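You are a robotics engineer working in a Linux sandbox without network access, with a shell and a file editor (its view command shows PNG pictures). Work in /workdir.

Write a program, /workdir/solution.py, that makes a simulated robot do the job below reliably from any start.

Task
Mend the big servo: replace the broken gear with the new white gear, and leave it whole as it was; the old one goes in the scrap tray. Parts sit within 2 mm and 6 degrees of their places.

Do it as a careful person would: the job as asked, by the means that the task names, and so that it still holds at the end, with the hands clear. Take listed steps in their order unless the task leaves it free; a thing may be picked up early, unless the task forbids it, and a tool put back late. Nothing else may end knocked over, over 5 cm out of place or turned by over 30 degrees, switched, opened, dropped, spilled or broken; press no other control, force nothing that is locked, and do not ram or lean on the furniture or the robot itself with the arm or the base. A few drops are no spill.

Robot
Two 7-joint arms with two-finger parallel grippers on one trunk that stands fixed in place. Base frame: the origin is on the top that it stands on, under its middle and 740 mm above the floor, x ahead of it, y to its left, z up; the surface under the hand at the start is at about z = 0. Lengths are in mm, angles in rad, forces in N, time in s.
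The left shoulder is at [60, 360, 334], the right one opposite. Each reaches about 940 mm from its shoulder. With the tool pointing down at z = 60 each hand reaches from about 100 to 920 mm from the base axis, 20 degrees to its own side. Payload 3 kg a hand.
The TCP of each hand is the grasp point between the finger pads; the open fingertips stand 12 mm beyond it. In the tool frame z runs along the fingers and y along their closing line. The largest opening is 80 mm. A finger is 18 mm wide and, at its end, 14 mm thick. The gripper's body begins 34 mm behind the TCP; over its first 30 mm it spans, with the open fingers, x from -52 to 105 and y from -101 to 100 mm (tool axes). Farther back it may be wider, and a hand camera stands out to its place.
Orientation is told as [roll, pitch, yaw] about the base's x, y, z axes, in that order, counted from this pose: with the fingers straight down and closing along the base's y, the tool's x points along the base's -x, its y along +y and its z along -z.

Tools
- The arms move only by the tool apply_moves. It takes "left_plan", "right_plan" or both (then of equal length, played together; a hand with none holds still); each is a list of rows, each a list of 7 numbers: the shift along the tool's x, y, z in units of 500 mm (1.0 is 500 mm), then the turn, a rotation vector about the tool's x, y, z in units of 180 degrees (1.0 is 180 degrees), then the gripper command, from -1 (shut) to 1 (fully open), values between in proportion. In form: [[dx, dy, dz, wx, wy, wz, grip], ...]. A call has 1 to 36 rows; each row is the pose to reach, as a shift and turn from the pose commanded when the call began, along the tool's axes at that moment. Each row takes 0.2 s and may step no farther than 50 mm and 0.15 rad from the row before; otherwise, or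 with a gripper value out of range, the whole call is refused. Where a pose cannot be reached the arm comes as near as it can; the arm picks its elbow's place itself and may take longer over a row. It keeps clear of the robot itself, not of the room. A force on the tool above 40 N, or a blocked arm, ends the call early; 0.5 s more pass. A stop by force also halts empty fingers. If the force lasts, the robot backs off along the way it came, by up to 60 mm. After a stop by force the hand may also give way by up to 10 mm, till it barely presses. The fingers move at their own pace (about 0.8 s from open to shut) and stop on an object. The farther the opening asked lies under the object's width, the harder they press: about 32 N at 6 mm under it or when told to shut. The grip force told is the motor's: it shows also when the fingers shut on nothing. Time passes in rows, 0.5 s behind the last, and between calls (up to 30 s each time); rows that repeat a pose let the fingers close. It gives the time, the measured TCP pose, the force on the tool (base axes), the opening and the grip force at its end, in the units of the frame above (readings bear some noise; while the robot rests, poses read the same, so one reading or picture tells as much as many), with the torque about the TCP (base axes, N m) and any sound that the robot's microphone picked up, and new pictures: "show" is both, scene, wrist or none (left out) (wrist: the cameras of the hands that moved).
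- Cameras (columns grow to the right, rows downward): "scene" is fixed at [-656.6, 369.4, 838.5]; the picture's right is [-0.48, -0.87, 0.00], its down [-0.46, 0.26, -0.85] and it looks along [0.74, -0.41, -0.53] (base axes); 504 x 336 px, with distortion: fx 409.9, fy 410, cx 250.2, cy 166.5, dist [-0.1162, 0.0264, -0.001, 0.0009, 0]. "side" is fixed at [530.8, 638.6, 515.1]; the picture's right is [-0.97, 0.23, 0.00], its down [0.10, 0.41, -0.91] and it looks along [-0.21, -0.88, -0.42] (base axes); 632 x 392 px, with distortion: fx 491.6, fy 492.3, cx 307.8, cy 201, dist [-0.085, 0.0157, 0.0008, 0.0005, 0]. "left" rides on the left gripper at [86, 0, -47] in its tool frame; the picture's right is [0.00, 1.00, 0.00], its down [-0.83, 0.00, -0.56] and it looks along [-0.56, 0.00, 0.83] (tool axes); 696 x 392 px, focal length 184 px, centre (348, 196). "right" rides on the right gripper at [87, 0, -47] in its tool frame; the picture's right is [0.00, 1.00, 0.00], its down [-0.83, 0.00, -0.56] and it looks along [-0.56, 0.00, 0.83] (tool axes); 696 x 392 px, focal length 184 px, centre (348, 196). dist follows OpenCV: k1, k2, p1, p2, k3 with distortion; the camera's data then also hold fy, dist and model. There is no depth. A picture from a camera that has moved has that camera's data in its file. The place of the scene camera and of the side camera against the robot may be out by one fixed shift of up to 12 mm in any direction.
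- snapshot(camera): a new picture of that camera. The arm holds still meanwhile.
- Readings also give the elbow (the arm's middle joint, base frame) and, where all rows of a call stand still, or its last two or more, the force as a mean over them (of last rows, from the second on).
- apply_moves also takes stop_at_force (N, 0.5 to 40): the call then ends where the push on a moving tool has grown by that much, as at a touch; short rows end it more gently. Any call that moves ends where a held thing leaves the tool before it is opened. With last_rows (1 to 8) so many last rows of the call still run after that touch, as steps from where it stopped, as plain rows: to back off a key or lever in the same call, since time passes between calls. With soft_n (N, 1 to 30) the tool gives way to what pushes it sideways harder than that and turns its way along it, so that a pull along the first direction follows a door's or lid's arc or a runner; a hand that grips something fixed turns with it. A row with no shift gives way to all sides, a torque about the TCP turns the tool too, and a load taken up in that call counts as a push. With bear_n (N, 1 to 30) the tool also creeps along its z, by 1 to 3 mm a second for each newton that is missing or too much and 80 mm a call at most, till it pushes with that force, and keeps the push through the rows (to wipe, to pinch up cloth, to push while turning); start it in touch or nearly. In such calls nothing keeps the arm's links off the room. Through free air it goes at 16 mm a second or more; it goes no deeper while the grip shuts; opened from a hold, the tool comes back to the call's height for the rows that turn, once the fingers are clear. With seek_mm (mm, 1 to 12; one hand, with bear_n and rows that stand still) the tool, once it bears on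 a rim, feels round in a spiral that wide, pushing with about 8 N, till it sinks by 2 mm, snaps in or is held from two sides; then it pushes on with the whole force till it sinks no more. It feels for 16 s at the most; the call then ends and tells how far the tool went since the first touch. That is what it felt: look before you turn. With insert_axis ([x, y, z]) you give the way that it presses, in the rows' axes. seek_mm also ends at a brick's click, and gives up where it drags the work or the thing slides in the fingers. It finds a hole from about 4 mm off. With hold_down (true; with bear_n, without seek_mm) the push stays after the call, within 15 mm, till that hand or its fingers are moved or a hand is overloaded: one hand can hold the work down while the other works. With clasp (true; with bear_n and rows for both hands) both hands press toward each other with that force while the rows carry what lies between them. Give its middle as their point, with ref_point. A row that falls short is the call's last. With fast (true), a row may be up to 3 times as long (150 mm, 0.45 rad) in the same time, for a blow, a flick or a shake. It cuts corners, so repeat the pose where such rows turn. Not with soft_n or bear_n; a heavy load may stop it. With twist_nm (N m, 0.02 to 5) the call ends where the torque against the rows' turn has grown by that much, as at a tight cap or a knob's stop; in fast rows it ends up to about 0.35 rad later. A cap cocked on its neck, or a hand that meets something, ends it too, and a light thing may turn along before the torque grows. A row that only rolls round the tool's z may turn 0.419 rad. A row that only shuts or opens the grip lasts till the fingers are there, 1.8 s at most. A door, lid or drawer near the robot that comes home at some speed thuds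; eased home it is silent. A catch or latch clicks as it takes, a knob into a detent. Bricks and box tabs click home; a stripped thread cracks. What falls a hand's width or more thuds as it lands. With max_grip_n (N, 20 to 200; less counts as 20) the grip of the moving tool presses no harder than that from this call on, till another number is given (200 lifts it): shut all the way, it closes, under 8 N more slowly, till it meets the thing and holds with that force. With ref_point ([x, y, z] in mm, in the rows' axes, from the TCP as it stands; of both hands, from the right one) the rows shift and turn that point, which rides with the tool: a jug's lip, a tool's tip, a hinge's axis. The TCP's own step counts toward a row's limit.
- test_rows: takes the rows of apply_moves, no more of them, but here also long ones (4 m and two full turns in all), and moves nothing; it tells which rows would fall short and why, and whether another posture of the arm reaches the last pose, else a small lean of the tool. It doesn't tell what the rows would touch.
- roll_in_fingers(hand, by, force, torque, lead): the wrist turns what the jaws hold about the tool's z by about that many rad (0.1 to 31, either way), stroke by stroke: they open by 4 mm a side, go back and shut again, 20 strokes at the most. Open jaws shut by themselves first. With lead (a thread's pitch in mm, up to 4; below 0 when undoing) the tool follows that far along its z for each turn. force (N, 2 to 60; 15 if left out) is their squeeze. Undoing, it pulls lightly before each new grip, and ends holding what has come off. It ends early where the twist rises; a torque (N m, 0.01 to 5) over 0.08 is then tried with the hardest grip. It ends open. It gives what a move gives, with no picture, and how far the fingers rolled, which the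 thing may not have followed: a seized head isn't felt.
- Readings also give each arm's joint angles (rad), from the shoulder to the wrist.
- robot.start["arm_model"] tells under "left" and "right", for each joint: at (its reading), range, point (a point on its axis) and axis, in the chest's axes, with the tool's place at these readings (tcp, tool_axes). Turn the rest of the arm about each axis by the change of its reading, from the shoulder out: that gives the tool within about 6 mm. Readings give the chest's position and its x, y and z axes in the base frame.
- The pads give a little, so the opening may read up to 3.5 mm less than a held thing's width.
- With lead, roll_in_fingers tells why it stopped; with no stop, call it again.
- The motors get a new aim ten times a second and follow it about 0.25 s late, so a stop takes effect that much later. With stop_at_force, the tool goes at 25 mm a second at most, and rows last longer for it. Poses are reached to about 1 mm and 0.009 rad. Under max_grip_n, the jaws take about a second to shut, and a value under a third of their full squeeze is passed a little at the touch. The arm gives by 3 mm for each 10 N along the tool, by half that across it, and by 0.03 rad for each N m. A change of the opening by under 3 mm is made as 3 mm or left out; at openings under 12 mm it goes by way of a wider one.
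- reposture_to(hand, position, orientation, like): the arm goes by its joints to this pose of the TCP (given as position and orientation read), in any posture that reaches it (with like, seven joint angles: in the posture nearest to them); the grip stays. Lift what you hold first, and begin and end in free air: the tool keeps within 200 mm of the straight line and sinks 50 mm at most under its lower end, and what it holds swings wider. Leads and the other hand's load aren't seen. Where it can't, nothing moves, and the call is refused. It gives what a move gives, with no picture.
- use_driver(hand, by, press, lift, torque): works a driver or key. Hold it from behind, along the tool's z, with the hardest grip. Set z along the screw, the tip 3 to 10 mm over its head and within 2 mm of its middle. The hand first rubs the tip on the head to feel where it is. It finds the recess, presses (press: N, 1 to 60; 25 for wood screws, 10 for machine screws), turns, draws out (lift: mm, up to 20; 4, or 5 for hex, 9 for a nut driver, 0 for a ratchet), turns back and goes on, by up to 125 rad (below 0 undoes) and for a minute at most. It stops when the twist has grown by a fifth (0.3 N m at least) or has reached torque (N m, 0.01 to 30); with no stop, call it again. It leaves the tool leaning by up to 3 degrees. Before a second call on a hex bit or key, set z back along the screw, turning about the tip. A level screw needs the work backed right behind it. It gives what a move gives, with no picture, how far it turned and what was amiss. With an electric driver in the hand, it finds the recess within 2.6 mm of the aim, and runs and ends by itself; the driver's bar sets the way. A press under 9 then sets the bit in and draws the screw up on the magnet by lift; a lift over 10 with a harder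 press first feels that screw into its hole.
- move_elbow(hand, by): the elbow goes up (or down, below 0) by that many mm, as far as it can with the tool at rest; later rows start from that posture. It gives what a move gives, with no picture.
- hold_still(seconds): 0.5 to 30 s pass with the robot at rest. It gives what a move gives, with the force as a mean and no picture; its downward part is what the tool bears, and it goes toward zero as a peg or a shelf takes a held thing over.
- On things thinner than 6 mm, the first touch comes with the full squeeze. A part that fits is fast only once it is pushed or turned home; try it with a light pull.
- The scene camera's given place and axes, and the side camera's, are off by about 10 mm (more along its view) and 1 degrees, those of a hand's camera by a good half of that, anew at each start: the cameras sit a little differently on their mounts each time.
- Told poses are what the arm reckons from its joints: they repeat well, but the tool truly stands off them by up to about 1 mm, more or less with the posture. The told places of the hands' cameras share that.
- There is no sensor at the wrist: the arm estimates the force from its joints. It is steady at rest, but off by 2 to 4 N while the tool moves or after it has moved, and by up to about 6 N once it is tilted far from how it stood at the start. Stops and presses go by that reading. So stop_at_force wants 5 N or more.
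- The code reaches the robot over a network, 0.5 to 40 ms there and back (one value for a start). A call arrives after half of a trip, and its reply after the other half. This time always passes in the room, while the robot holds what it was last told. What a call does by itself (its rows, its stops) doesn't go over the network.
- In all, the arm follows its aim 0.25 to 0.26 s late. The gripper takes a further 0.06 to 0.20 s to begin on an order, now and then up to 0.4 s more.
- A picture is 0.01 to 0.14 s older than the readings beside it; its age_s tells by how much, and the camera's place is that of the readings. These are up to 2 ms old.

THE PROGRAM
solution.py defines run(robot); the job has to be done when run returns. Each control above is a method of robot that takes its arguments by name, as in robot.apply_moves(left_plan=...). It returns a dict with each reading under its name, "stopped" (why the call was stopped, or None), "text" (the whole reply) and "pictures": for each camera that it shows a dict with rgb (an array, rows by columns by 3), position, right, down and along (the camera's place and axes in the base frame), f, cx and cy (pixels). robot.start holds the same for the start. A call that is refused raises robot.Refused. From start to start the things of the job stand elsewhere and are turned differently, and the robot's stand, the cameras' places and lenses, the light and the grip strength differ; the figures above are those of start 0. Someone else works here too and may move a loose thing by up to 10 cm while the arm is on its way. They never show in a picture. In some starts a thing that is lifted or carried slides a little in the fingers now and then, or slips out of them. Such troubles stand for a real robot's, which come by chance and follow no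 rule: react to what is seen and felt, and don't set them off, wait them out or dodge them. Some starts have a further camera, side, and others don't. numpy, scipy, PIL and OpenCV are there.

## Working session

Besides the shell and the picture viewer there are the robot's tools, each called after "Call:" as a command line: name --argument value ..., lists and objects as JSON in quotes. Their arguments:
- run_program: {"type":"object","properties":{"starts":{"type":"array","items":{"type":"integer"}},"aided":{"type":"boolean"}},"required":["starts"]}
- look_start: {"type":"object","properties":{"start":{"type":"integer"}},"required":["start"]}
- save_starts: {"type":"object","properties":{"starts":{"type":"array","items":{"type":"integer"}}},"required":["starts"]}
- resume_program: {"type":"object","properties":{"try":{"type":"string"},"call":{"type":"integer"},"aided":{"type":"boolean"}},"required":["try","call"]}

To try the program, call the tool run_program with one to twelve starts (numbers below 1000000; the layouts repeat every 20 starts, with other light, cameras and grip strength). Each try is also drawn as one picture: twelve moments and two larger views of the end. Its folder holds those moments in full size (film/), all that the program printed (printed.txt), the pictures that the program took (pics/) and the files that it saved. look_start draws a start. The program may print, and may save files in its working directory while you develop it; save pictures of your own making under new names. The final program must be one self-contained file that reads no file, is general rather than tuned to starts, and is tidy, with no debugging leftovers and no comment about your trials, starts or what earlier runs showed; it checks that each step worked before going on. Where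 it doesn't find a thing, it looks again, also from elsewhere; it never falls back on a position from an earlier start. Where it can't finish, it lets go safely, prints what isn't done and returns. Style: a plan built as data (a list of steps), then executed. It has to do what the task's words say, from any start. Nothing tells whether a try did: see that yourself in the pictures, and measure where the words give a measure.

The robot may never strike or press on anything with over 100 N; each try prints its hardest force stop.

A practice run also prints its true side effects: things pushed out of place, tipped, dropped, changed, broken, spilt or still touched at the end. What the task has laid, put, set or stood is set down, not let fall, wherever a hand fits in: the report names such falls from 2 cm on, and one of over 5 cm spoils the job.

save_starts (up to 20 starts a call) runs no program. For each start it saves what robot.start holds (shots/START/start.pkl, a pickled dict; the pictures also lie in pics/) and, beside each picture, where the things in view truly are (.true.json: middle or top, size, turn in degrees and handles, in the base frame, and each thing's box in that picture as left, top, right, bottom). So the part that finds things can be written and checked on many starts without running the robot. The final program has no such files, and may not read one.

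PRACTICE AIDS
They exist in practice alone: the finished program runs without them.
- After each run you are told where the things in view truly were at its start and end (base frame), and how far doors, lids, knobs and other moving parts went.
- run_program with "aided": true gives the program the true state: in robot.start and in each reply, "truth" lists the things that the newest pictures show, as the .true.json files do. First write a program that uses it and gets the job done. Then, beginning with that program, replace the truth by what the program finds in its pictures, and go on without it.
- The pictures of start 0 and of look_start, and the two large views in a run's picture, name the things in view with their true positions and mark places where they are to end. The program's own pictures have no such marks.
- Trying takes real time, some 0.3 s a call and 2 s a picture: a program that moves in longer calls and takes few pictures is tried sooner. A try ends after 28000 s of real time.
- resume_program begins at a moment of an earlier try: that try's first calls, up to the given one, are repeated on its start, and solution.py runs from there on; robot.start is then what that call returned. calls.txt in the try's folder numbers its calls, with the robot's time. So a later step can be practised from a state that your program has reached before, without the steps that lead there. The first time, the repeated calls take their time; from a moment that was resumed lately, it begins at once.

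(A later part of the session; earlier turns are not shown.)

View /workdir/v/a.png

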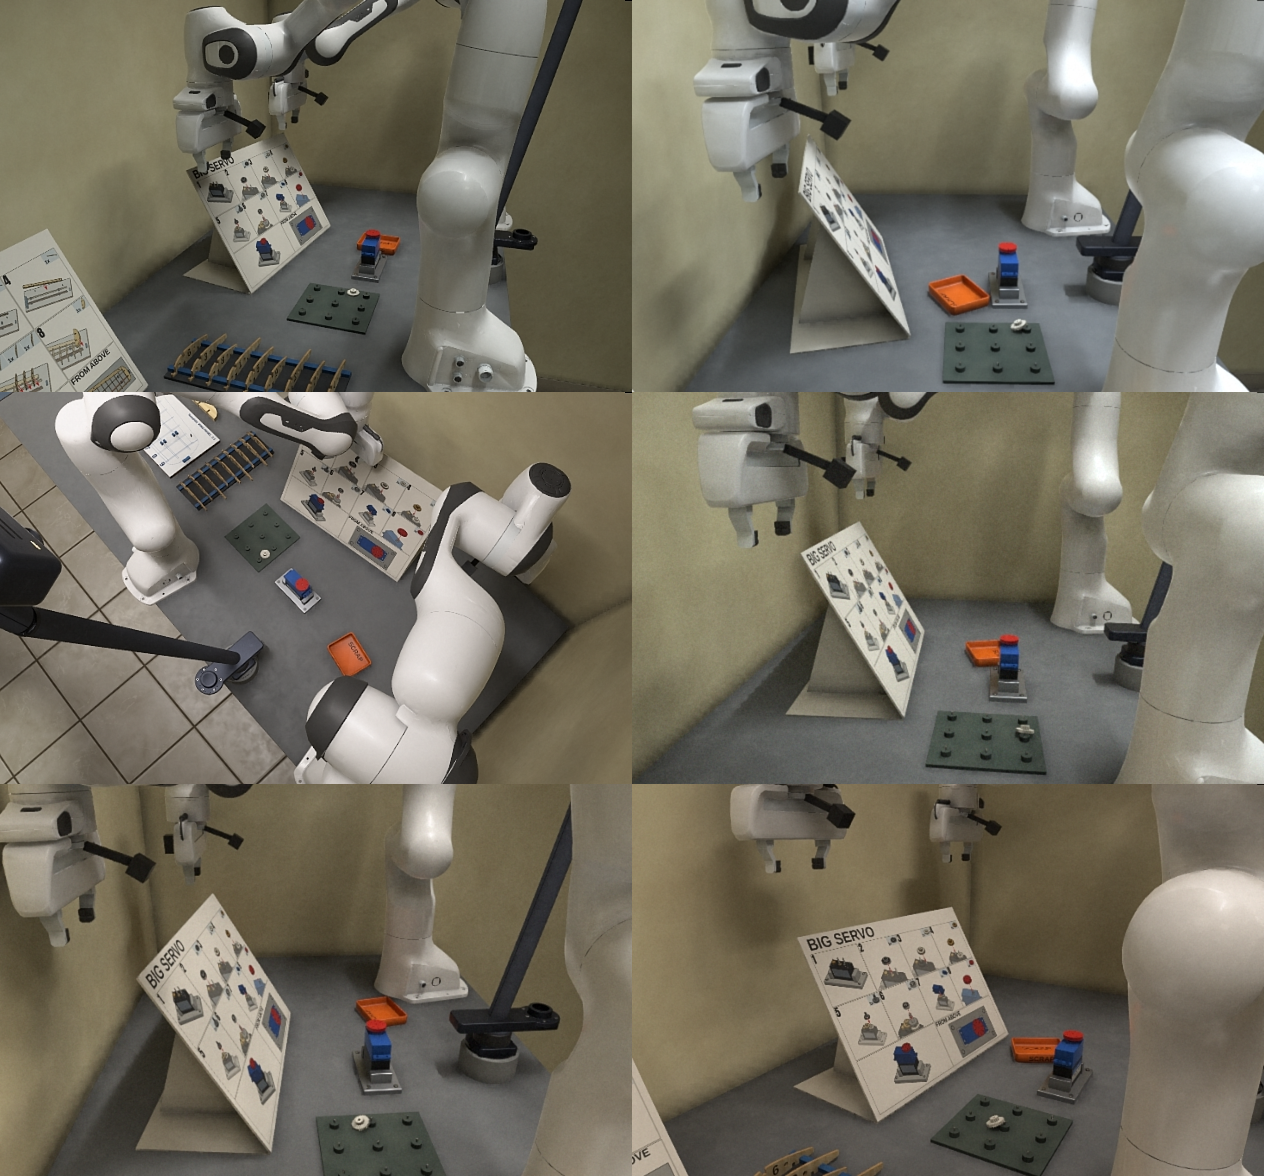

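View /workdir/v/b.png

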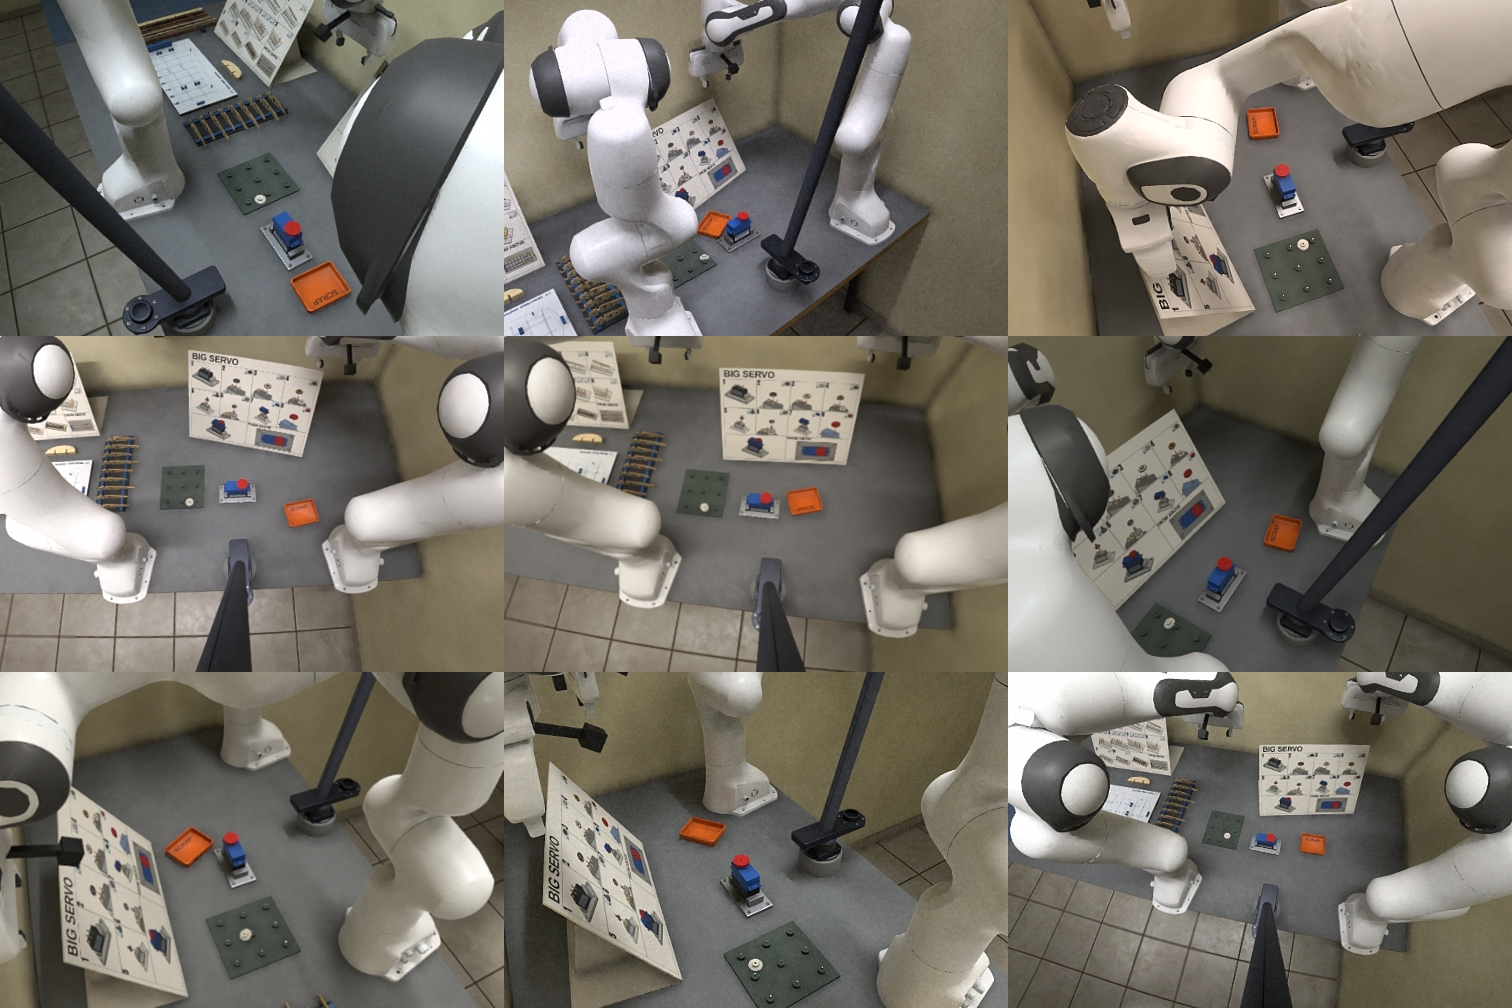

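```bash
cd /workdir; mkdir -p dev; cat > dev/lib.py <<'EOF'
import numpy as np, cv2, pickle, math
from scipy.spatial.transform import Rotation as Rot

R0 = np.diag([-1.0, 1.0, -1.0])
def ori(roll=0, pitch=0, yaw=0):
    return Rot.from_euler('xyz', [roll, pitch, yaw]).as_matrix() @ R0

class Arm:
    def __init__(s, robot, side):
        s.r, s.side = robot, side
        s.last = robot.start
        s.sync()
        s.grip = s.last[side + '_gripper_width'] / 40 - 1
        s.n = 0
    def pos(s): return np.array(s.last[s.side + '_position'], float)
    def rot(s): return ori(*s.last[s.side + '_orientation'])
    def force(s): return np.array(s.last[s.side + '_contact_force'], float)
    def width(s): return s.last[s.side + '_gripper_width']
    def sync(s):
        s.p, s.R = s.pos(), s.rot()
    def rows(s, p, R, grip, step, astep):
        d = s.R.T @ (p - s.p); w = Rot.from_matrix(s.R.T @ R).as_rotvec()
        n = max(1, math.ceil(np.linalg.norm(d) / step), math.ceil(np.linalg.norm(w) / astep))
        return d, w, n
    def go(s, p=None, R=None, width=None, step=40, astep=0.12, hold=0, **kw):
        p = s.p.copy() if p is None else np.array(p, float)
        R = s.R.copy() if R is None else R
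        if width is not None: s.grip = float(np.clip(width / 40 - 1, -1, 1))
        while True:
            d, w, n = s.rows(p, R, s.grip, step, astep)
            k = min(n, 36 - hold)
            rows = [[*(d * i / n / 500), *(w * i / n / math.pi), s.grip] for i in range(1, k + 1)]
            if k == n: rows += [rows[-1]] * hold
            rows = [[float(x) for x in r] for r in rows]
            s.last = s.r.apply_moves(**{s.side + '_plan': rows}, **kw)
            if s.last['stopped']:
                print('  STOPPED', s.last['stopped']); s.sync(); return s.last
            s.p = s.p + s.R @ (d * k / n); s.R = s.R @ Rot.from_rotvec(w * k / n).as_matrix()
            if k == n: return s.last
    def show(s, tag=''):
        L = s.last; a = s.side
        print(tag, 't', L['time'], 'cmd', np.round(s.p, 1), 'pos', L[a + '_position'], 'ori', L[a + '_orientation'], 'F', L[a + '_contact_force'], 'T', L[a+'_torque'], 'w', L[a + '_gripper_width'], 'gf', L[a + '_grip_force'])
    def snap(s, name, cam=None):
        cam = cam or s.side
        r = s.r.snapshot(camera=cam)
        pic = dict(r['pictures'][cam])
        pic['tcp'] = s.pos(); pic['R'] = s.rot(); pic['truth'] = r.get('truth'); pic['width'] = s.width(); pic['side']=s.side
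        pickle.dump(pic, open(name + '.pkl', 'wb'))
        cv2.imwrite(name + '.png', pic['rgb'][:, :, ::-1])
        return pic
def truth(r, name):
    t = r['truth']
    if isinstance(t, dict): t = t.get('things', t)
    for x in t:
        if x['name'] == name: return x
EOF
cat > dev/e1.py <<'EOF'
def run(robot):
    print(robot.start['truth'])
    L = Arm(robot, 'left'); Rr = Arm(robot, 'right')
    lf = truth(robot.start, 'servo leaflet'); c = np.array(lf['centre']); yaw = math.radians(lf['yaw'] + 90)
    fw = np.array([math.cos(yaw), math.sin(yaw), 0]); lt = np.array([-fw[1], fw[0], 0])
    cov = np.array(truth(robot.start, 'gear cover')['centre'])
    Rr.go([400, -400, 350])
    L.go([380, 200, 330])
    Rt = ori(0, -0.45, yaw)
    L.go(c - fw * 190 + [0, 0, 100], Rt); L.show()
    print(L.last['text'])
    L.snap('leaf_all')
    for i, (dy, dz) in enumerate([(130, 50), (0, 50), (-130, 50), (-130, -25), (0, -25), (130, -25)]):
        L.go(c - fw * (95 - dz * 0.5) + lt * dy + [0, 0, dz + 10], Rt); L.show()
        L.snap(f'leaf_{i}')
    L.go(c - fw * 190 + [0, 0, 100], Rt)
    L.go(cov + [0, 0, 140], ori()); L.show(); L.snap('servo_a')
    L.go(cov + [0, 0, 50], ori()); L.show(); L.snap('servo_b')
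    L.go(cov + [30, 0, 50], ori()); L.show(); L.snap('servo_c')
    L.go(cov + [0, 0, 140], ori())
EOF
cat dev/lib.py dev/e1.py > solution.py
```

```text
(no output)
```

Call:
run_program --starts '[7]' --aided true

```text
start 7: the program ran to its end; ended at 20 s after 24 calls; force stops 0; side effects: none; picture: runs/002_start7/film.png
truly, at the start (base frame, mm): white gear middle [232.0, 224.0, 15.0], turned -97.0 degrees; gear cover middle [253.0, 50.0, 63.0], turned -90.0 degrees; servo disc middle [253.0, 33.0, 84.0], turned -90.0 degrees; scrap tray top [289.0, -88.0, 4.0], turned 107.0 degrees; number six rib middle [487.0, 483.0, 18.0], turned -180.0 degrees; number three rib middle [454.0, 476.0, 18.0], turned 180.0 degrees; servo leaflet middle [527.0, -9.0, 133.0], turned -87.0 degrees; number eight rib middle [421.0, 487.0, 18.0], turned -180.0 degrees; number one rib middle [388.0, 471.0, 18.0], turned 180.0 degrees; number five rib middle [355.0, 480.0, 18.0], turned -180.0 degrees; number nine rib middle [322.0, 489.0, 18.0], turned -180.0 degrees; number two rib middle [289.0, 474.0, 18.0], turned -180.0 degrees
truly, at the end (base frame, mm): white gear middle [232.0, 224.0, 15.0], turned -97.0 degrees; gear cover middle [253.0, 50.0, 63.0], turned -90.0 degrees; servo disc middle [253.0, 33.0, 84.0], turned -90.0 degrees; scrap tray top [289.0, -88.0, 4.0], turned 107.0 degrees; scrap tray middle [289.0, -88.0, 10.0], turned 107.0 degrees; servo leaflet middle [527.0, -9.0, 133.0], turned -87.0 degrees
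p_z': [6.0, 30.0]}, {'name': 'number nine rib', 'centre': [322.0, 489.0, 18.0], 'size': [3.0, 107.0, 24.0], 'yaw': -180.0, 'tilt': 0, 'foot_top_z': [6.0, 30.0]}, {'name': 'number two rib', 'centre': [289.0, 474.0, 18.0], 'size': [3.0, 138.0, 24.0], 'yaw': -180.0, 'tilt': 0, 'foot_top_z': [6.0, 30.0]}]
 t 5.4 cmd [337.3 -18.9 233. ] pos [337.6, -18.8, 233.0] ori [0.007, -0.45, 0.05] F [2.7, 2.2, 0.5] T [-0.16, 0.44, -0.04] w 79.9 gf 0.1
time: 5.4
left_position: [337.6, -18.8, 233.0]
left_orientation: [0.007, -0.45, 0.05]
left_contact_force: [2.7, 2.2, 0.5]
left_torque: [-0.16, 0.44, -0.04]
left_gripper_width: 79.9
left_grip_force: 0.1
left_joint angles: [-0.12, -0.356, 1.161, 2.609, -0.168, 0.478, 1.244]
left_elbow: [-9.9, 275.2, 642.0]
right_position: [400.0, -400.2, 349.7]
right_orientation: [0.0, 0.0, 0.0]
right_contact_force: [-2.9, -0.4, -1.5]
right_torque: [0.01, -0.29, -0.1]
right_gripper_width: 79.9
right_grip_force: 0.1
right_joint angles: [-0.021, -0.67, -0.086, 2.646, -0.058, 1.164, -0.066]
right_elbow: [-72.0, -363.9, 632.9]
left joints allow a turn about the tool's z of: [5.236, -1.571]
chest position: [-0.2, -0.1, 334.0]
chest axes: [[1.0, -0.0001, 0.0], [0.0001, 1.0, 0.0], [0.0, 0.0, 1.0]]
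head pan, tilt: [0.129, 1.168]
 t 7.0 cmd [450.3 117.2 193. ] pos [450.8, 117.3, 192.9] ori [0.0, -0.447, 0.049] F [-0.2, 0.2, 0.4] T [-0.04, 0.01, 0.17] w 79.9 gf 0.1
 t 8.3 cmd [457.1 -12.7 193. ] pos [457.8, -12.5, 193.3] ori [0.006, -0.448, 0.051] F [1.3, 2.1, 0.1] T [-0.18, 0.2, -0.03] w 79.9 gf 0.1
 t 9.7 cmd [ 463.9 -142.5  193. ] pos [464.1, -142.6, 192.9] ori [0.006, -0.448, 0.051] F [-0.4, 1.2, 0.8] T [-0.32, 0.16, -0.07] w 79.9 gf 0.2
 t 10.8 cmd [ 426.5 -144.4  118. ] pos [426.9, -143.8, 117.9] ori [0.002, -0.452, 0.051] F [0.1, 1.7, 1.5] T [-0.11, 0.03, 0.05] w 79.9 gf 0.1
 t 12.2 cmd [419.6 -14.6 118. ] pos [419.3, -14.0, 118.3] ori [-0.002, -0.451, 0.051] F [1.1, 1.6, 1.6] T [-0.08, -0.02, 0.04] w 79.9 gf 0.0
 t 13.6 cmd [412.8 115.2 118. ] pos [412.8, 115.6, 117.8] ori [-0.002, -0.449, 0.051] F [0.2, 0.3, 1.7] T [-0.23, 0.11, 0.06] w 79.9 gf 0.1
 t 16.6 cmd [253.  50. 203.] pos [253.4, 50.4, 202.7] ori [-0.004, -0.004, -0.002] F [0.9, 1.4, -0.6] T [0.08, -0.06, -0.01] w 79.9 gf 0.2
 t 17.8 cmd [253.  50. 113.] pos [253.0, 50.6, 113.0] ori [0.0, 0.0, -0.002] F [0.7, 2.6, 1.1] T [-0.15, 0.02, 0.12] w 79.9 gf 0.0
 t 18.5 cmd [283.  50. 113.] pos [283.5, 50.8, 112.8] ori [0.0, 0.002, -0.002] F [0.9, 0.0, 0.3] T [-0.13, 0.03, 0.09] w 79.9 gf 0.0
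```

```bash
cd /workdir; ls runs runs/002_start7 runs/002_start7/*/ | head -80; cd runs/002_start7; python3 -c "
import cv2,numpy as np
ims=[cv2.imread(f'leaf_{i}.png') for i in range(6)]
ims=[cv2.rotate(i,cv2.ROTATE_180) for i in ims]
cv2.imwrite('/workdir/v/a.png',cv2.resize(cv2.rotate(cv2.imread('leaf_all.png'),cv2.ROTATE_180),None,fx=2,fy=2,interpolation=cv2.INTER_CUBIC))
cv2.imwrite('/workdir/v/b.png',np.vstack([np.hstack(ims[i:i+2]) for i in (0,2,4)]))
"
```

```text
runs:
002_start7

runs/002_start7:
calls.txt
film
film.png
leaf_0.pkl
leaf_0.png
leaf_1.pkl
leaf_1.png
leaf_2.pkl
leaf_2.png
leaf_3.pkl
leaf_3.png
leaf_4.pkl
leaf_4.png
leaf_5.pkl
leaf_5.png
leaf_all.pkl
leaf_all.png
pics
printed.txt
servo_a.pkl
servo_a.png
servo_b.pkl
servo_b.png
servo_c.pkl
servo_c.png
solution.py

runs/002_start7/film/:
00_0s.png
01_0s.png
02_5s.png
03_5s.png
04_5s.png
05_11s.png
06_11s.png
07_17s.png
08_17s.png
09_17s.png
10_20s.png
11_20s.png

runs/002_start7/pics/:
000_left.json
000_left.png
000_right.json
000_right.png
000_scene.json
000_scene.png
000_side.json
000_side.png
005_left.json
005_left.png
007_left.json
007_left.png
009_left.json
009_left.png
011_left.json
011_left.png
014_left.json
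014_left.png
016_left.json
016_left.png
018_left.json
018_left.png
022_left.json
022_left.png
024_left.json
024_left.png
026_left.json
026_left.png
```

View /workdir/v/b.png

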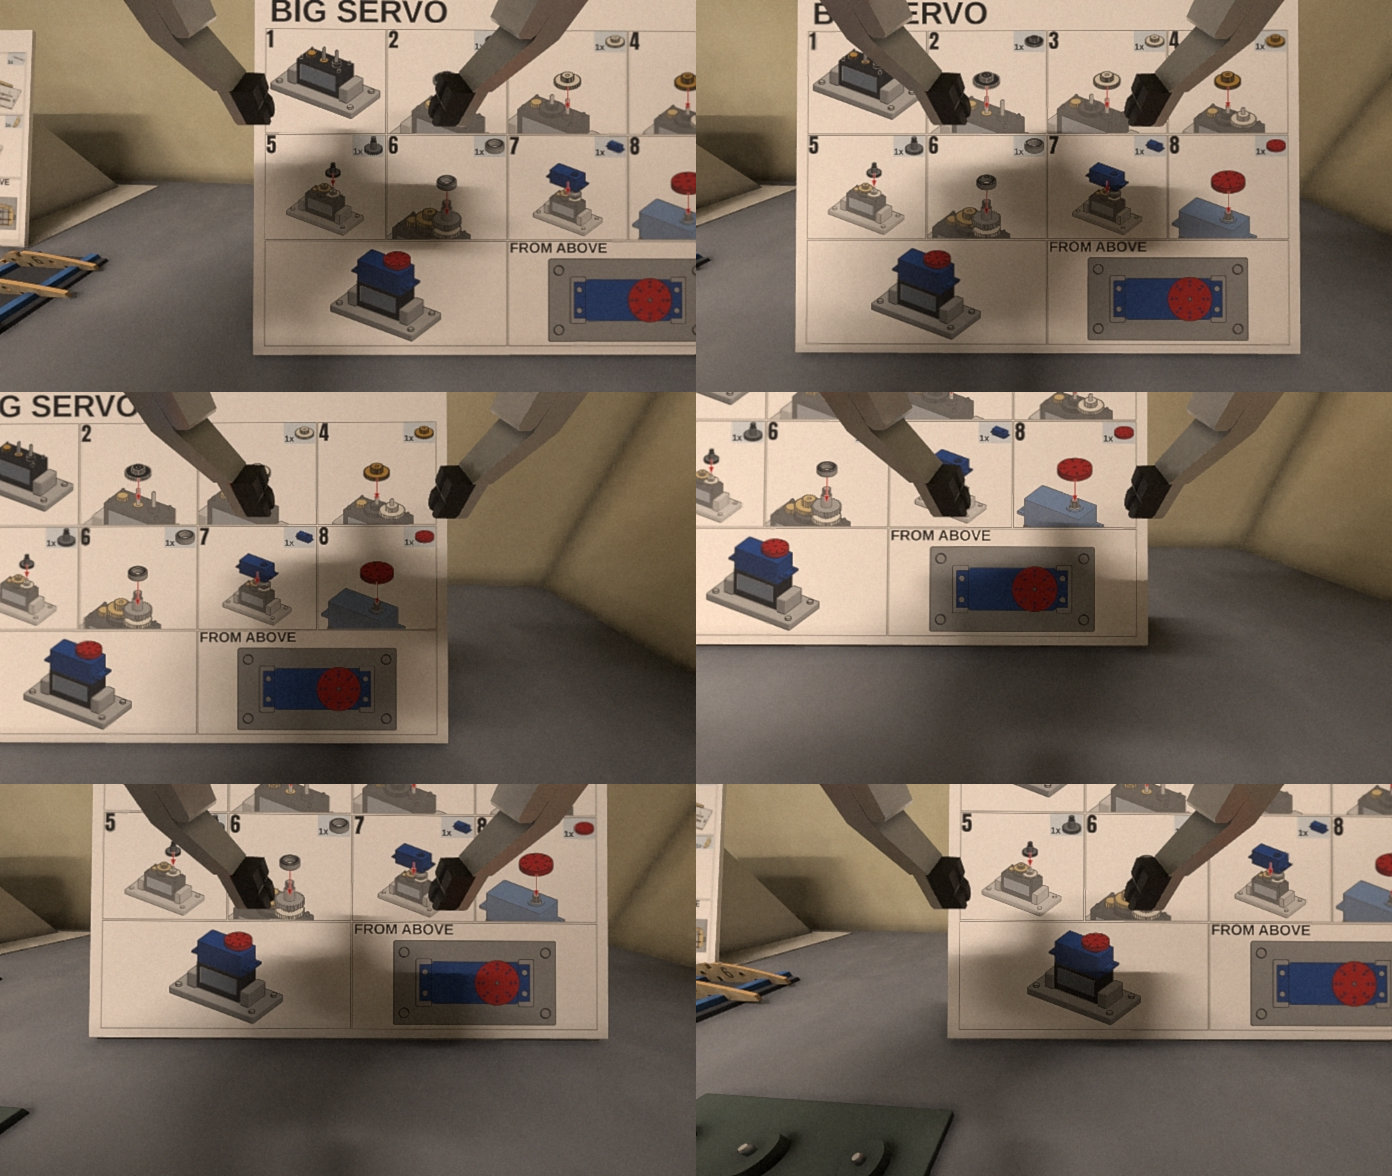

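```bash
cd /workdir/runs/002_start7; python3 -c "
import cv2,numpy as np
ims=[cv2.imread(f'leaf_{i}.png') for i in range(6)]
ims=[cv2.rotate(i,cv2.ROTATE_180) for i in ims]
def c(i,x,y,w=125,h=105): return cv2.resize(ims[i][y:y+h,x:x+w],None,fx=3.4,fy=3.4,interpolation=cv2.INTER_CUBIC)
t=[c(0,262,28),c(2,78,28),c(0,505,28),c(2,315,28),c(4,100,28),c(3,65,28),c(5,510,28),c(3,315,28),c(3,0,140)]
cv2.imwrite('/workdir/v/a.png',np.vstack([np.hstack(t[i:i+3]) for i in (0,3,6)]))
ims=[cv2.imread(f'servo_{i}.png') for i in 'abc']
cv2.imwrite('/workdir/v/b.png',np.vstack([cv2.resize(ims[1],None,fx=1.6,fy=1.6,interpolation=cv2.INTER_CUBIC),cv2.resize(ims[2],None,fx=1.6,fy=1.6,interpolation=cv2.INTER_CUBIC)]))
"
```

```text
(no output)
```

View /workdir/v/a.png

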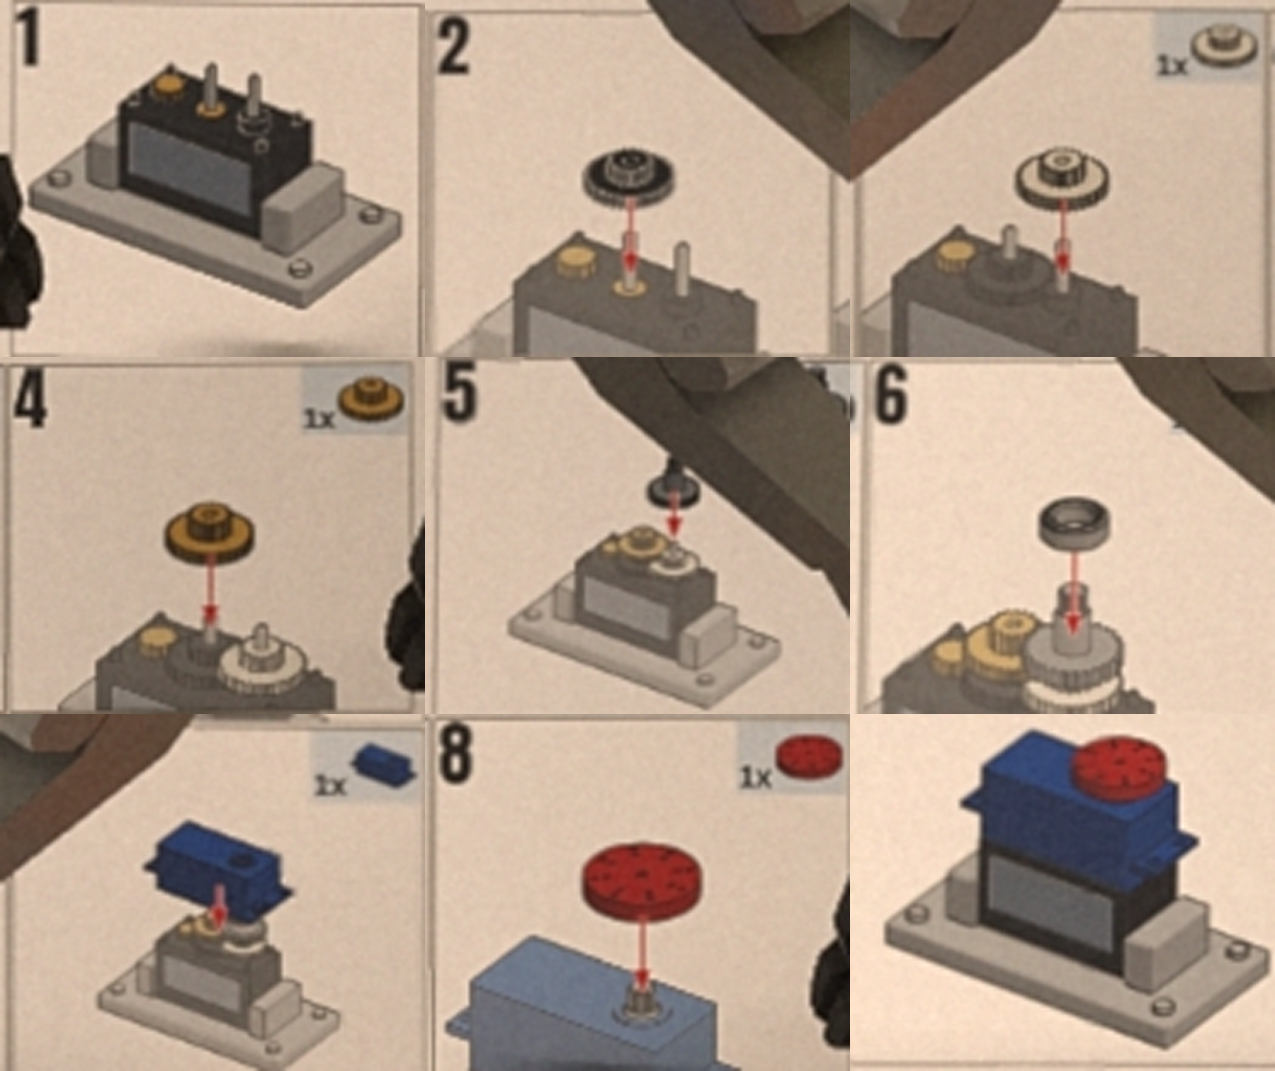

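View /workdir/v/b.png

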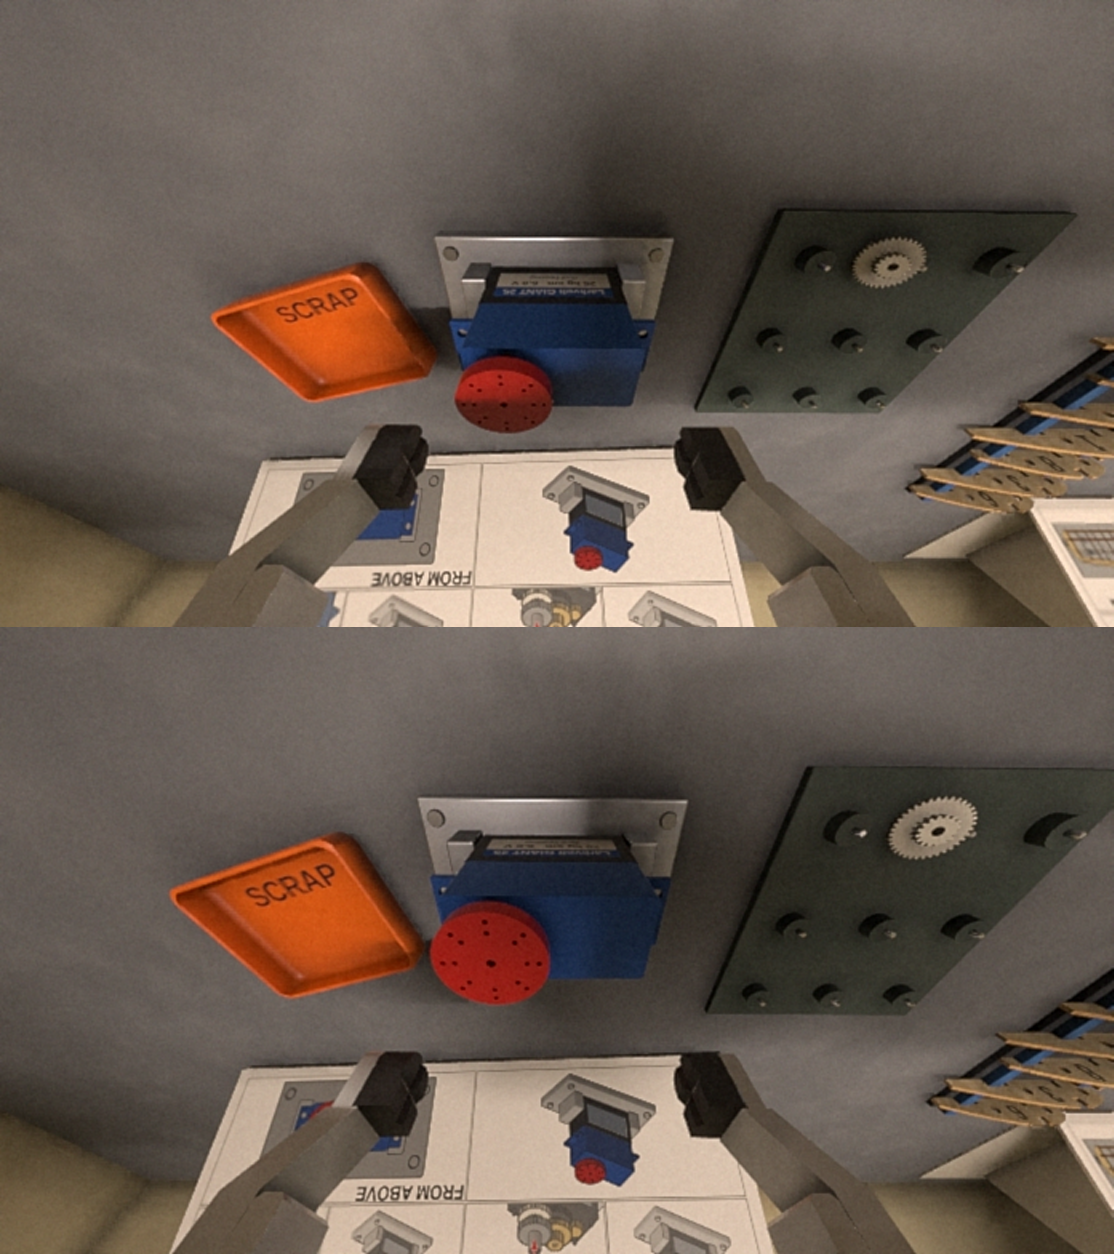

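```bash
cd /workdir; cat > dev/e2.py <<'EOF'
def things(r):
    for x in r['truth']:
        if 'rib' not in x['name'] and 'leaflet' not in x['name']: print('    ', {k: v for k, v in x.items() if k != 'box'})
def run(robot):
    L = Arm(robot, 'left'); Rr = Arm(robot, 'right')
    cov = np.array(truth(robot.start, 'gear cover')['centre']); d = np.array(truth(robot.start, 'servo disc')['centre'])
    g = np.array(truth(robot.start, 'white gear')['centre'])
    Rr.go([400, -400, 350])
    L.go([330, 220, 300], ori(0, 0, -math.pi / 2)); L.show()
    L.go([g[0], g[1] - 40, 60]); L.show(); L.snap('g_a')
    L.go([g[0], g[1] - 20, 40]); L.show(); L.snap('g_b')
    L.go([g[0], g[1], 40]); L.show(); L.snap('g_c')
    L.go([g[0], g[1], 140])
    L.go([d[0], d[1], 140]); L.show(); L.snap('d_a')
    L.go([d[0], d[1], 91], width=50); L.show(); L.snap('d_b')
    L.go(width=0, max_grip_n=30, hold=1); L.show('grip'); L.snap('d_c')
    for i in range(8):
        L.go(L.p + [0, 0, 1.5]); L.show('up')
    L.go(L.p + [0, 0, 30], step=5); L.show('up'); things(L.snap('d_d'))
    print(L.last['text'])
EOF
cat dev/lib.py dev/e2.py > solution.py
```

```text
(no output)
```

Call:
run_program --starts '[1]' --aided true

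```text
start 1: the program crashed; ended at 0 s after 1 calls; force stops 0; side effects: none; picture: runs/003_start1/film.png
truly, at the start (base frame, mm): white gear middle [263.0, 184.0, 11.0], turned -80.0 degrees; gear cover middle [253.0, 50.0, 63.0], turned -90.0 degrees; servo disc middle [253.0, 33.0, 84.0], turned -90.0 degrees; scrap tray top [257.0, -77.0, 4.0], turned 177.0 degrees; servo leaflet middle [539.0, 26.0, 133.0], turned -98.0 degrees; number six rib middle [487.0, 483.0, 18.0], turned -180.0 degrees; number three rib middle [454.0, 476.0, 18.0], turned -180.0 degrees; number eight rib middle [421.0, 487.0, 18.0], turned -180.0 degrees; number one rib middle [388.0, 472.0, 18.0], turned -180.0 degrees; number five rib middle [355.0, 481.0, 18.0], turned -180.0 degrees; scrap tray middle [257.0, -77.0, 10.0], turned 177.0 degrees; number nine rib middle [322.0, 490.0, 18.0], turned -180.0 degrees; number two rib middle [289.0, 474.0, 18.0], turned -180.0 degrees
truly, at the end (base frame, mm): white gear middle [263.0, 184.0, 11.0], turned -80.0 degrees; gear cover middle [253.0, 50.0, 63.0], turned -90.0 degrees; servo disc middle [253.0, 33.0, 84.0], turned -90.0 degrees; scrap tray top [257.0, -77.0, 4.0], turned 177.0 degrees; servo leaflet middle [539.0, 26.0, 133.0], turned -98.0 degrees; number six rib middle [487.0, 483.0, 18.0], turned -180.0 degrees; number three rib middle [454.0, 476.0, 18.0], turned -180.0 degrees; number eight rib middle [421.0, 487.0, 18.0], turned -180.0 degrees; number one rib middle [388.0, 472.0, 18.0], turned -180.0 degrees; scrap tray middle [257.0, -77.0, 10.0], turned 177.0 degrees; number five rib middle [355.0, 481.0, 18.0], turned -180.0 degrees; number nine rib middle [322.0, 490.0, 18.0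], turned -180.0 degrees; number two rib middle [289.0, 474.0, 18.0], turned -180.0 degrees
Traceback (most recent call last):
  File "solution.py", line 63, in run
    Rr.go([400, -400, 350])
    ~~~~~^^^^^^^^^^^^^^^^^^
  File "solution.py", line 35, in go
    s.last = s.r.apply_moves(**{s.side + '_plan': rows}, **kw)
             ~~~~~~~~~~~~~~~^^^^^^^^^^^^^^^^^^^^^^^^^^^^^^^^^^
Refused: 1.0025 is not a number from -1 to 1
```

```bash
cd /workdir; sed -i "s|s.grip = s.last\[side + '_gripper_width'\] / 40 - 1|s.grip = min(1.0, s.last[side + '_gripper_width'] / 40 - 1)|" dev/lib.py; cat dev/lib.py dev/e2.py > solution.py
```

```text
(no output)
```

Call:
run_program --starts '[1]' --aided true

```text
start 1: the program ran to its end; ended at 23 s after 25 calls; force stops 1, the hardest at 76 N; side effects: servo disc is still touched; picture: runs/004_start1/film.png
truly, at the start (base frame, mm): white gear middle [263.0, 184.0, 11.0], turned -80.0 degrees; gear cover middle [253.0, 50.0, 63.0], turned -90.0 degrees; servo disc middle [253.0, 33.0, 84.0], turned -90.0 degrees; scrap tray top [257.0, -77.0, 4.0], turned 177.0 degrees; servo leaflet middle [539.0, 26.0, 133.0], turned -98.0 degrees; number six rib middle [487.0, 483.0, 18.0], turned -180.0 degrees; number three rib middle [454.0, 476.0, 18.0], turned -180.0 degrees; number eight rib middle [421.0, 487.0, 18.0], turned -180.0 degrees; number one rib middle [388.0, 472.0, 18.0], turned -180.0 degrees; number five rib middle [355.0, 481.0, 18.0], turned -180.0 degrees; scrap tray middle [257.0, -77.0, 10.0], turned 177.0 degrees; number nine rib middle [322.0, 490.0, 18.0], turned -180.0 degrees; number two rib middle [289.0, 474.0, 18.0], turned -180.0 degrees
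truly, at the end (base frame, mm): white gear middle [263.0, 184.0, 11.0], turned -80.0 degrees; output gear middle [253.0, 33.0, 74.0], turned -85.0 degrees; gear cover middle [253.0, 50.0, 64.0], turned -90.0 degrees; servo disc middle [253.0, 27.0, 132.0], turned -79.0 degrees; scrap tray top [257.0, -77.0, 4.0], turned 177.0 degrees; scrap tray middle [257.0, -77.0, 10.0], turned 177.0 degrees; servo leaflet middle [539.0, 26.0, 133.0], turned -98.0 degrees
[1.6, -0.9, -0.8] T [0.17, 0.33, 0.01] w 33.0 gf 31.1
up t 18.0 cmd [253.  33.  97.] pos [253.3, 33.9, 97.0] ori [-0.009, 0.009, -1.557] F [2.1, 0.0, -0.6] T [0.07, 0.3, 0.02] w 33.0 gf 30.9
up t 18.7 cmd [253.   33.   98.5] pos [253.3, 33.7, 98.5] ori [-0.009, 0.009, -1.557] F [2.1, -0.5, -0.7] T [0.12, 0.29, 0.05] w 33.0 gf 31.3
up t 19.4 cmd [253.  33. 100.] pos [253.2, 33.5, 100.2] ori [-0.009, 0.009, -1.559] F [1.7, 0.8, -1.4] T [-0.01, 0.2, -0.01] w 33.0 gf 31.1
up t 20.1 cmd [253.   33.  101.5] pos [253.2, 34.0, 101.2] ori [-0.009, 0.009, -1.557] F [1.0, 0.6, -1.5] T [-0.01, 0.11, 0.0] w 33.0 gf 30.9
up t 20.8 cmd [253.  33. 103.] pos [253.2, 33.6, 102.9] ori [-0.009, 0.009, -1.557] F [0.9, 0.2, -1.5] T [0.03, 0.12, 0.05] w 33.0 gf 31.1
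up t 22.7 cmd [253.  33. 133.] pos [252.8, 33.6, 133.1] ori [-0.009, 0.009, -1.557] F [1.3, 0.0, -1.2] T [0.0, 0.19, 0.06] w 33.0 gf 30.6
     {'name': 'white gear', 'centre': [263.0, 184.0, 11.0], 'size': [26.0, 26.0, 10.0], 'yaw': -80.0, 'tilt': 0, 'foot_top_z': [6.0, 16.0]}
     {'name': 'output gear', 'centre': [253.0, 33.0, 74.0], 'size': [26.0, 26.0, 23.0], 'yaw': -85.0, 'tilt': 0, 'foot_top_z': [62.0, 86.0]}
     {'name': 'gear cover', 'centre': [253.0, 50.0, 64.0], 'size': [84.0, 32.0, 29.0], 'yaw': -90.0, 'tilt': 0, 'foot_top_z': [49.0, 78.0]}
     {'name': 'servo disc', 'centre': [253.0, 27.0, 132.0], 'size': [34.0, 34.0, 10.0], 'yaw': -79.0, 'tilt': 26, 'foot_top_z': [118.0, 145.0]}
     {'name': 'scrap tray', 'top': [257.0, -77.0, 4.0], 'size': [88.0, 68.0], 'yaw': 177.0}
     {'name': 'scrap tray', 'centre': [257.0, -77.0, 10.0], 'size': [100.0, 80.0, 20.0], 'yaw': 177.0, 'tilt': 0, 'foot_top_z': [0.0, 20.0]}
time: 22.7
left_position: [252.8, 33.6, 133.1]
left_orientation: [-0.009, 0.009, -1.557]
left_contact_force: [1.3, 0.0, -1.2]
left_torque: [0.0, 0.19, 0.06]
left_gripper_width: 33.0
left_grip_force: 30.6
left_joint angles: [0.25, -0.108, 0.829, 2.784, 0.194, 0.452, -0.658]
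left_elbow: [65.2, 296.0, 653.9]
right_position: [400.1, -400.3, 350.1]
right_orientation: [0.0, 0.0, 0.0]
right_contact_force: [-2.4, 2.4, -0.4]
right_torque: [-0.34, -0.38, 0.07]
right_gripper_width: 80.1
right_grip_force: 0.1
right_joint angles: [0.082, -0.679, -0.178, 2.644, -0.12, 1.171, -0.01]
right_elbow: [-72.9, -386.0, 631.1]
left joints allow a turn about the tool's z of: [2.967, -3.316]
chest position: [0.0, 0.1, 333.8]
chest axes: [[1.0, 0.0, 0.0], [0.0, 1.0, 0.0], [0.0, 0.0, 1.0]]
stops so far: 1, the hardest at 76 N
```

```bash
cd /workdir/runs/004_start1; head -20 printed.txt | cut -c1-220; cat > /workdir/dev/mont.py <<'EOF'
import sys,cv2,numpy as np
# usage: mont.py out cols scale x0 y0 x1 y1 files...
out=sys.argv[1]; cols=int(sys.argv[2]); sc=float(sys.argv[3]); x0,y0,x1,y1=map(int,sys.argv[4:8])
ims=[]
for f in sys.argv[8:]:
    im=cv2.imread(f)[y0:y1,x0:x1]
    im=cv2.resize(im,None,fx=sc,fy=sc,interpolation=cv2.INTER_CUBIC)
    cv2.putText(im,'/'.join(f.split('/')[-2:]),(4,14),0,0.5,(0,255,255),1)
    ims.append(im)
while len(ims)%cols: ims.append(np.zeros_like(ims[0]))
cv2.imwrite(out,np.vstack([np.hstack(ims[i:i+cols]) for i in range(0,len(ims),cols)]))
EOF
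python3 /workdir/dev/mont.py /workdir/v/a.png 2 1 0 0 696 392 g_a.png g_c.png d_a.png d_b.png d_c.png d_d.png
```

```text
 t 6.2 cmd [330. 220. 300.] pos [330.3, 219.9, 300.6] ori [0.002, 0.0, -1.574] F [0.3, 0.2, -1.0] T [-0.08, 0.06, -0.11] w 80.1 gf 0.0
 t 9.1 cmd [263. 144.  60.] pos [263.0, 142.9, 59.8] ori [0.002, 0.005, -1.569] F [-0.6, -0.1, -0.5] T [-0.06, -0.07, -0.05] w 80.1 gf 0.0
 t 9.9 cmd [263. 164.  40.] pos [262.9, 162.9, 40.5] ori [0.002, 0.004, -1.569] F [1.1, -0.2, -0.5] T [0.02, 0.16, -0.07] w 80.1 gf 0.1
 t 10.7 cmd [263. 184.  40.] pos [262.8, 183.0, 40.4] ori [0.002, 0.004, -1.569] F [0.7, -0.1, -0.9] T [-0.04, 0.14, -0.04] w 80.1 gf 0.0
  STOPPED stopped in row 4 (left hand): the force on the tool passed its limit at 76 N (the readings are from after the stop); the commanded pose is now the measured one
 t 13.0 cmd [255.   63.   53.5] pos [255.0, 63.0, 53.5] ori [-0.009, 0.005, -1.559] F [0.5, -0.2, 0.2] T [0.1, 0.15, 0.06] w 80.1 gf 0.1
 t 13.9 cmd [253.  33.  91.] pos [253.3, 33.6, 91.3] ori [-0.009, 0.009, -1.557] F [0.5, 0.3, -0.3] T [-0.01, 0.15, -0.01] w 49.9 gf 0.1
grip t 15.1 cmd [253.  33.  91.] pos [253.2, 33.6, 91.2] ori [-0.009, 0.009, -1.557] F [0.5, 0.5, -0.1] T [0.0, 0.17, -0.02] w 33.0 gf 30.7
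up t 15.8 cmd [253.   33.   92.5] pos [253.6, 33.7, 92.3] ori [-0.009, 0.009, -1.557] F [1.6, 0.2, -1.0] T [0.04, 0.28, 0.0] w 33.0 gf 31.4
up t 16.5 cmd [253.  33.  94.] pos [253.1, 33.6, 94.3] ori [-0.009, 0.009, -1.557] F [1.7, -0.4, -0.7] T [0.11, 0.28, -0.01] w 33.0 gf 31.0
up t 17.3 cmd [253.   33.   95.5] pos [253.3, 33.8, 95.3] ori [-0.009, 0.009, -1.557] F [1.6, -0.9, -0.8] T [0.17, 0.33, 0.01] w 33.0 gf 31.1
up t 18.0 cmd [253.  33.  97.] pos [253.3, 33.9, 97.0] ori [-0.009, 0.009, -1.557] F [2.1, 0.0, -0.6] T [0.07, 0.3, 0.02] w 33.0 gf 30.9
up t 18.7 cmd [253.   33.   98.5] pos [253.3, 33.7, 98.5] ori [-0.009, 0.009, -1.557] F [2.1, -0.5, -0.7] T [0.12, 0.29, 0.05] w 33.0 gf 31.3
up t 19.4 cmd [253.  33. 100.] pos [253.2, 33.5, 100.2] ori [-0.009, 0.009, -1.559] F [1.7, 0.8, -1.4] T [-0.01, 0.2, -0.01] w 33.0 gf 31.1
up t 20.1 cmd [253.   33.  101.5] pos [253.2, 34.0, 101.2] ori [-0.009, 0.009, -1.557] F [1.0, 0.6, -1.5] T [-0.01, 0.11, 0.0] w 33.0 gf 30.9
up t 20.8 cmd [253.  33. 103.] pos [253.2, 33.6, 102.9] ori [-0.009, 0.009, -1.557] F [0.9, 0.2, -1.5] T [0.03, 0.12, 0.05] w 33.0 gf 31.1
up t 22.7 cmd [253.  33. 133.] pos [252.8, 33.6, 133.1] ori [-0.009, 0.009, -1.557] F [1.3, 0.0, -1.2] T [0.0, 0.19, 0.06] w 33.0 gf 30.6
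     {'name': 'white gear', 'centre': [263.0, 184.0, 11.0], 'size': [26.0, 26.0, 10.0], 'yaw': -80.0, 'tilt': 0, 'foot_top_z': [6.0, 16.0]}
     {'name': 'output gear', 'centre': [253.0, 33.0, 74.0], 'size': [26.0, 26.0, 23.0], 'yaw': -85.0, 'tilt': 0, 'foot_top_z': [62.0, 86.0]}
     {'name': 'gear cover', 'centre': [253.0, 50.0, 64.0], 'size': [84.0, 32.0, 29.0], 'yaw': -90.0, 'tilt': 0, 'foot_top_z': [49.0, 78.0]}
```

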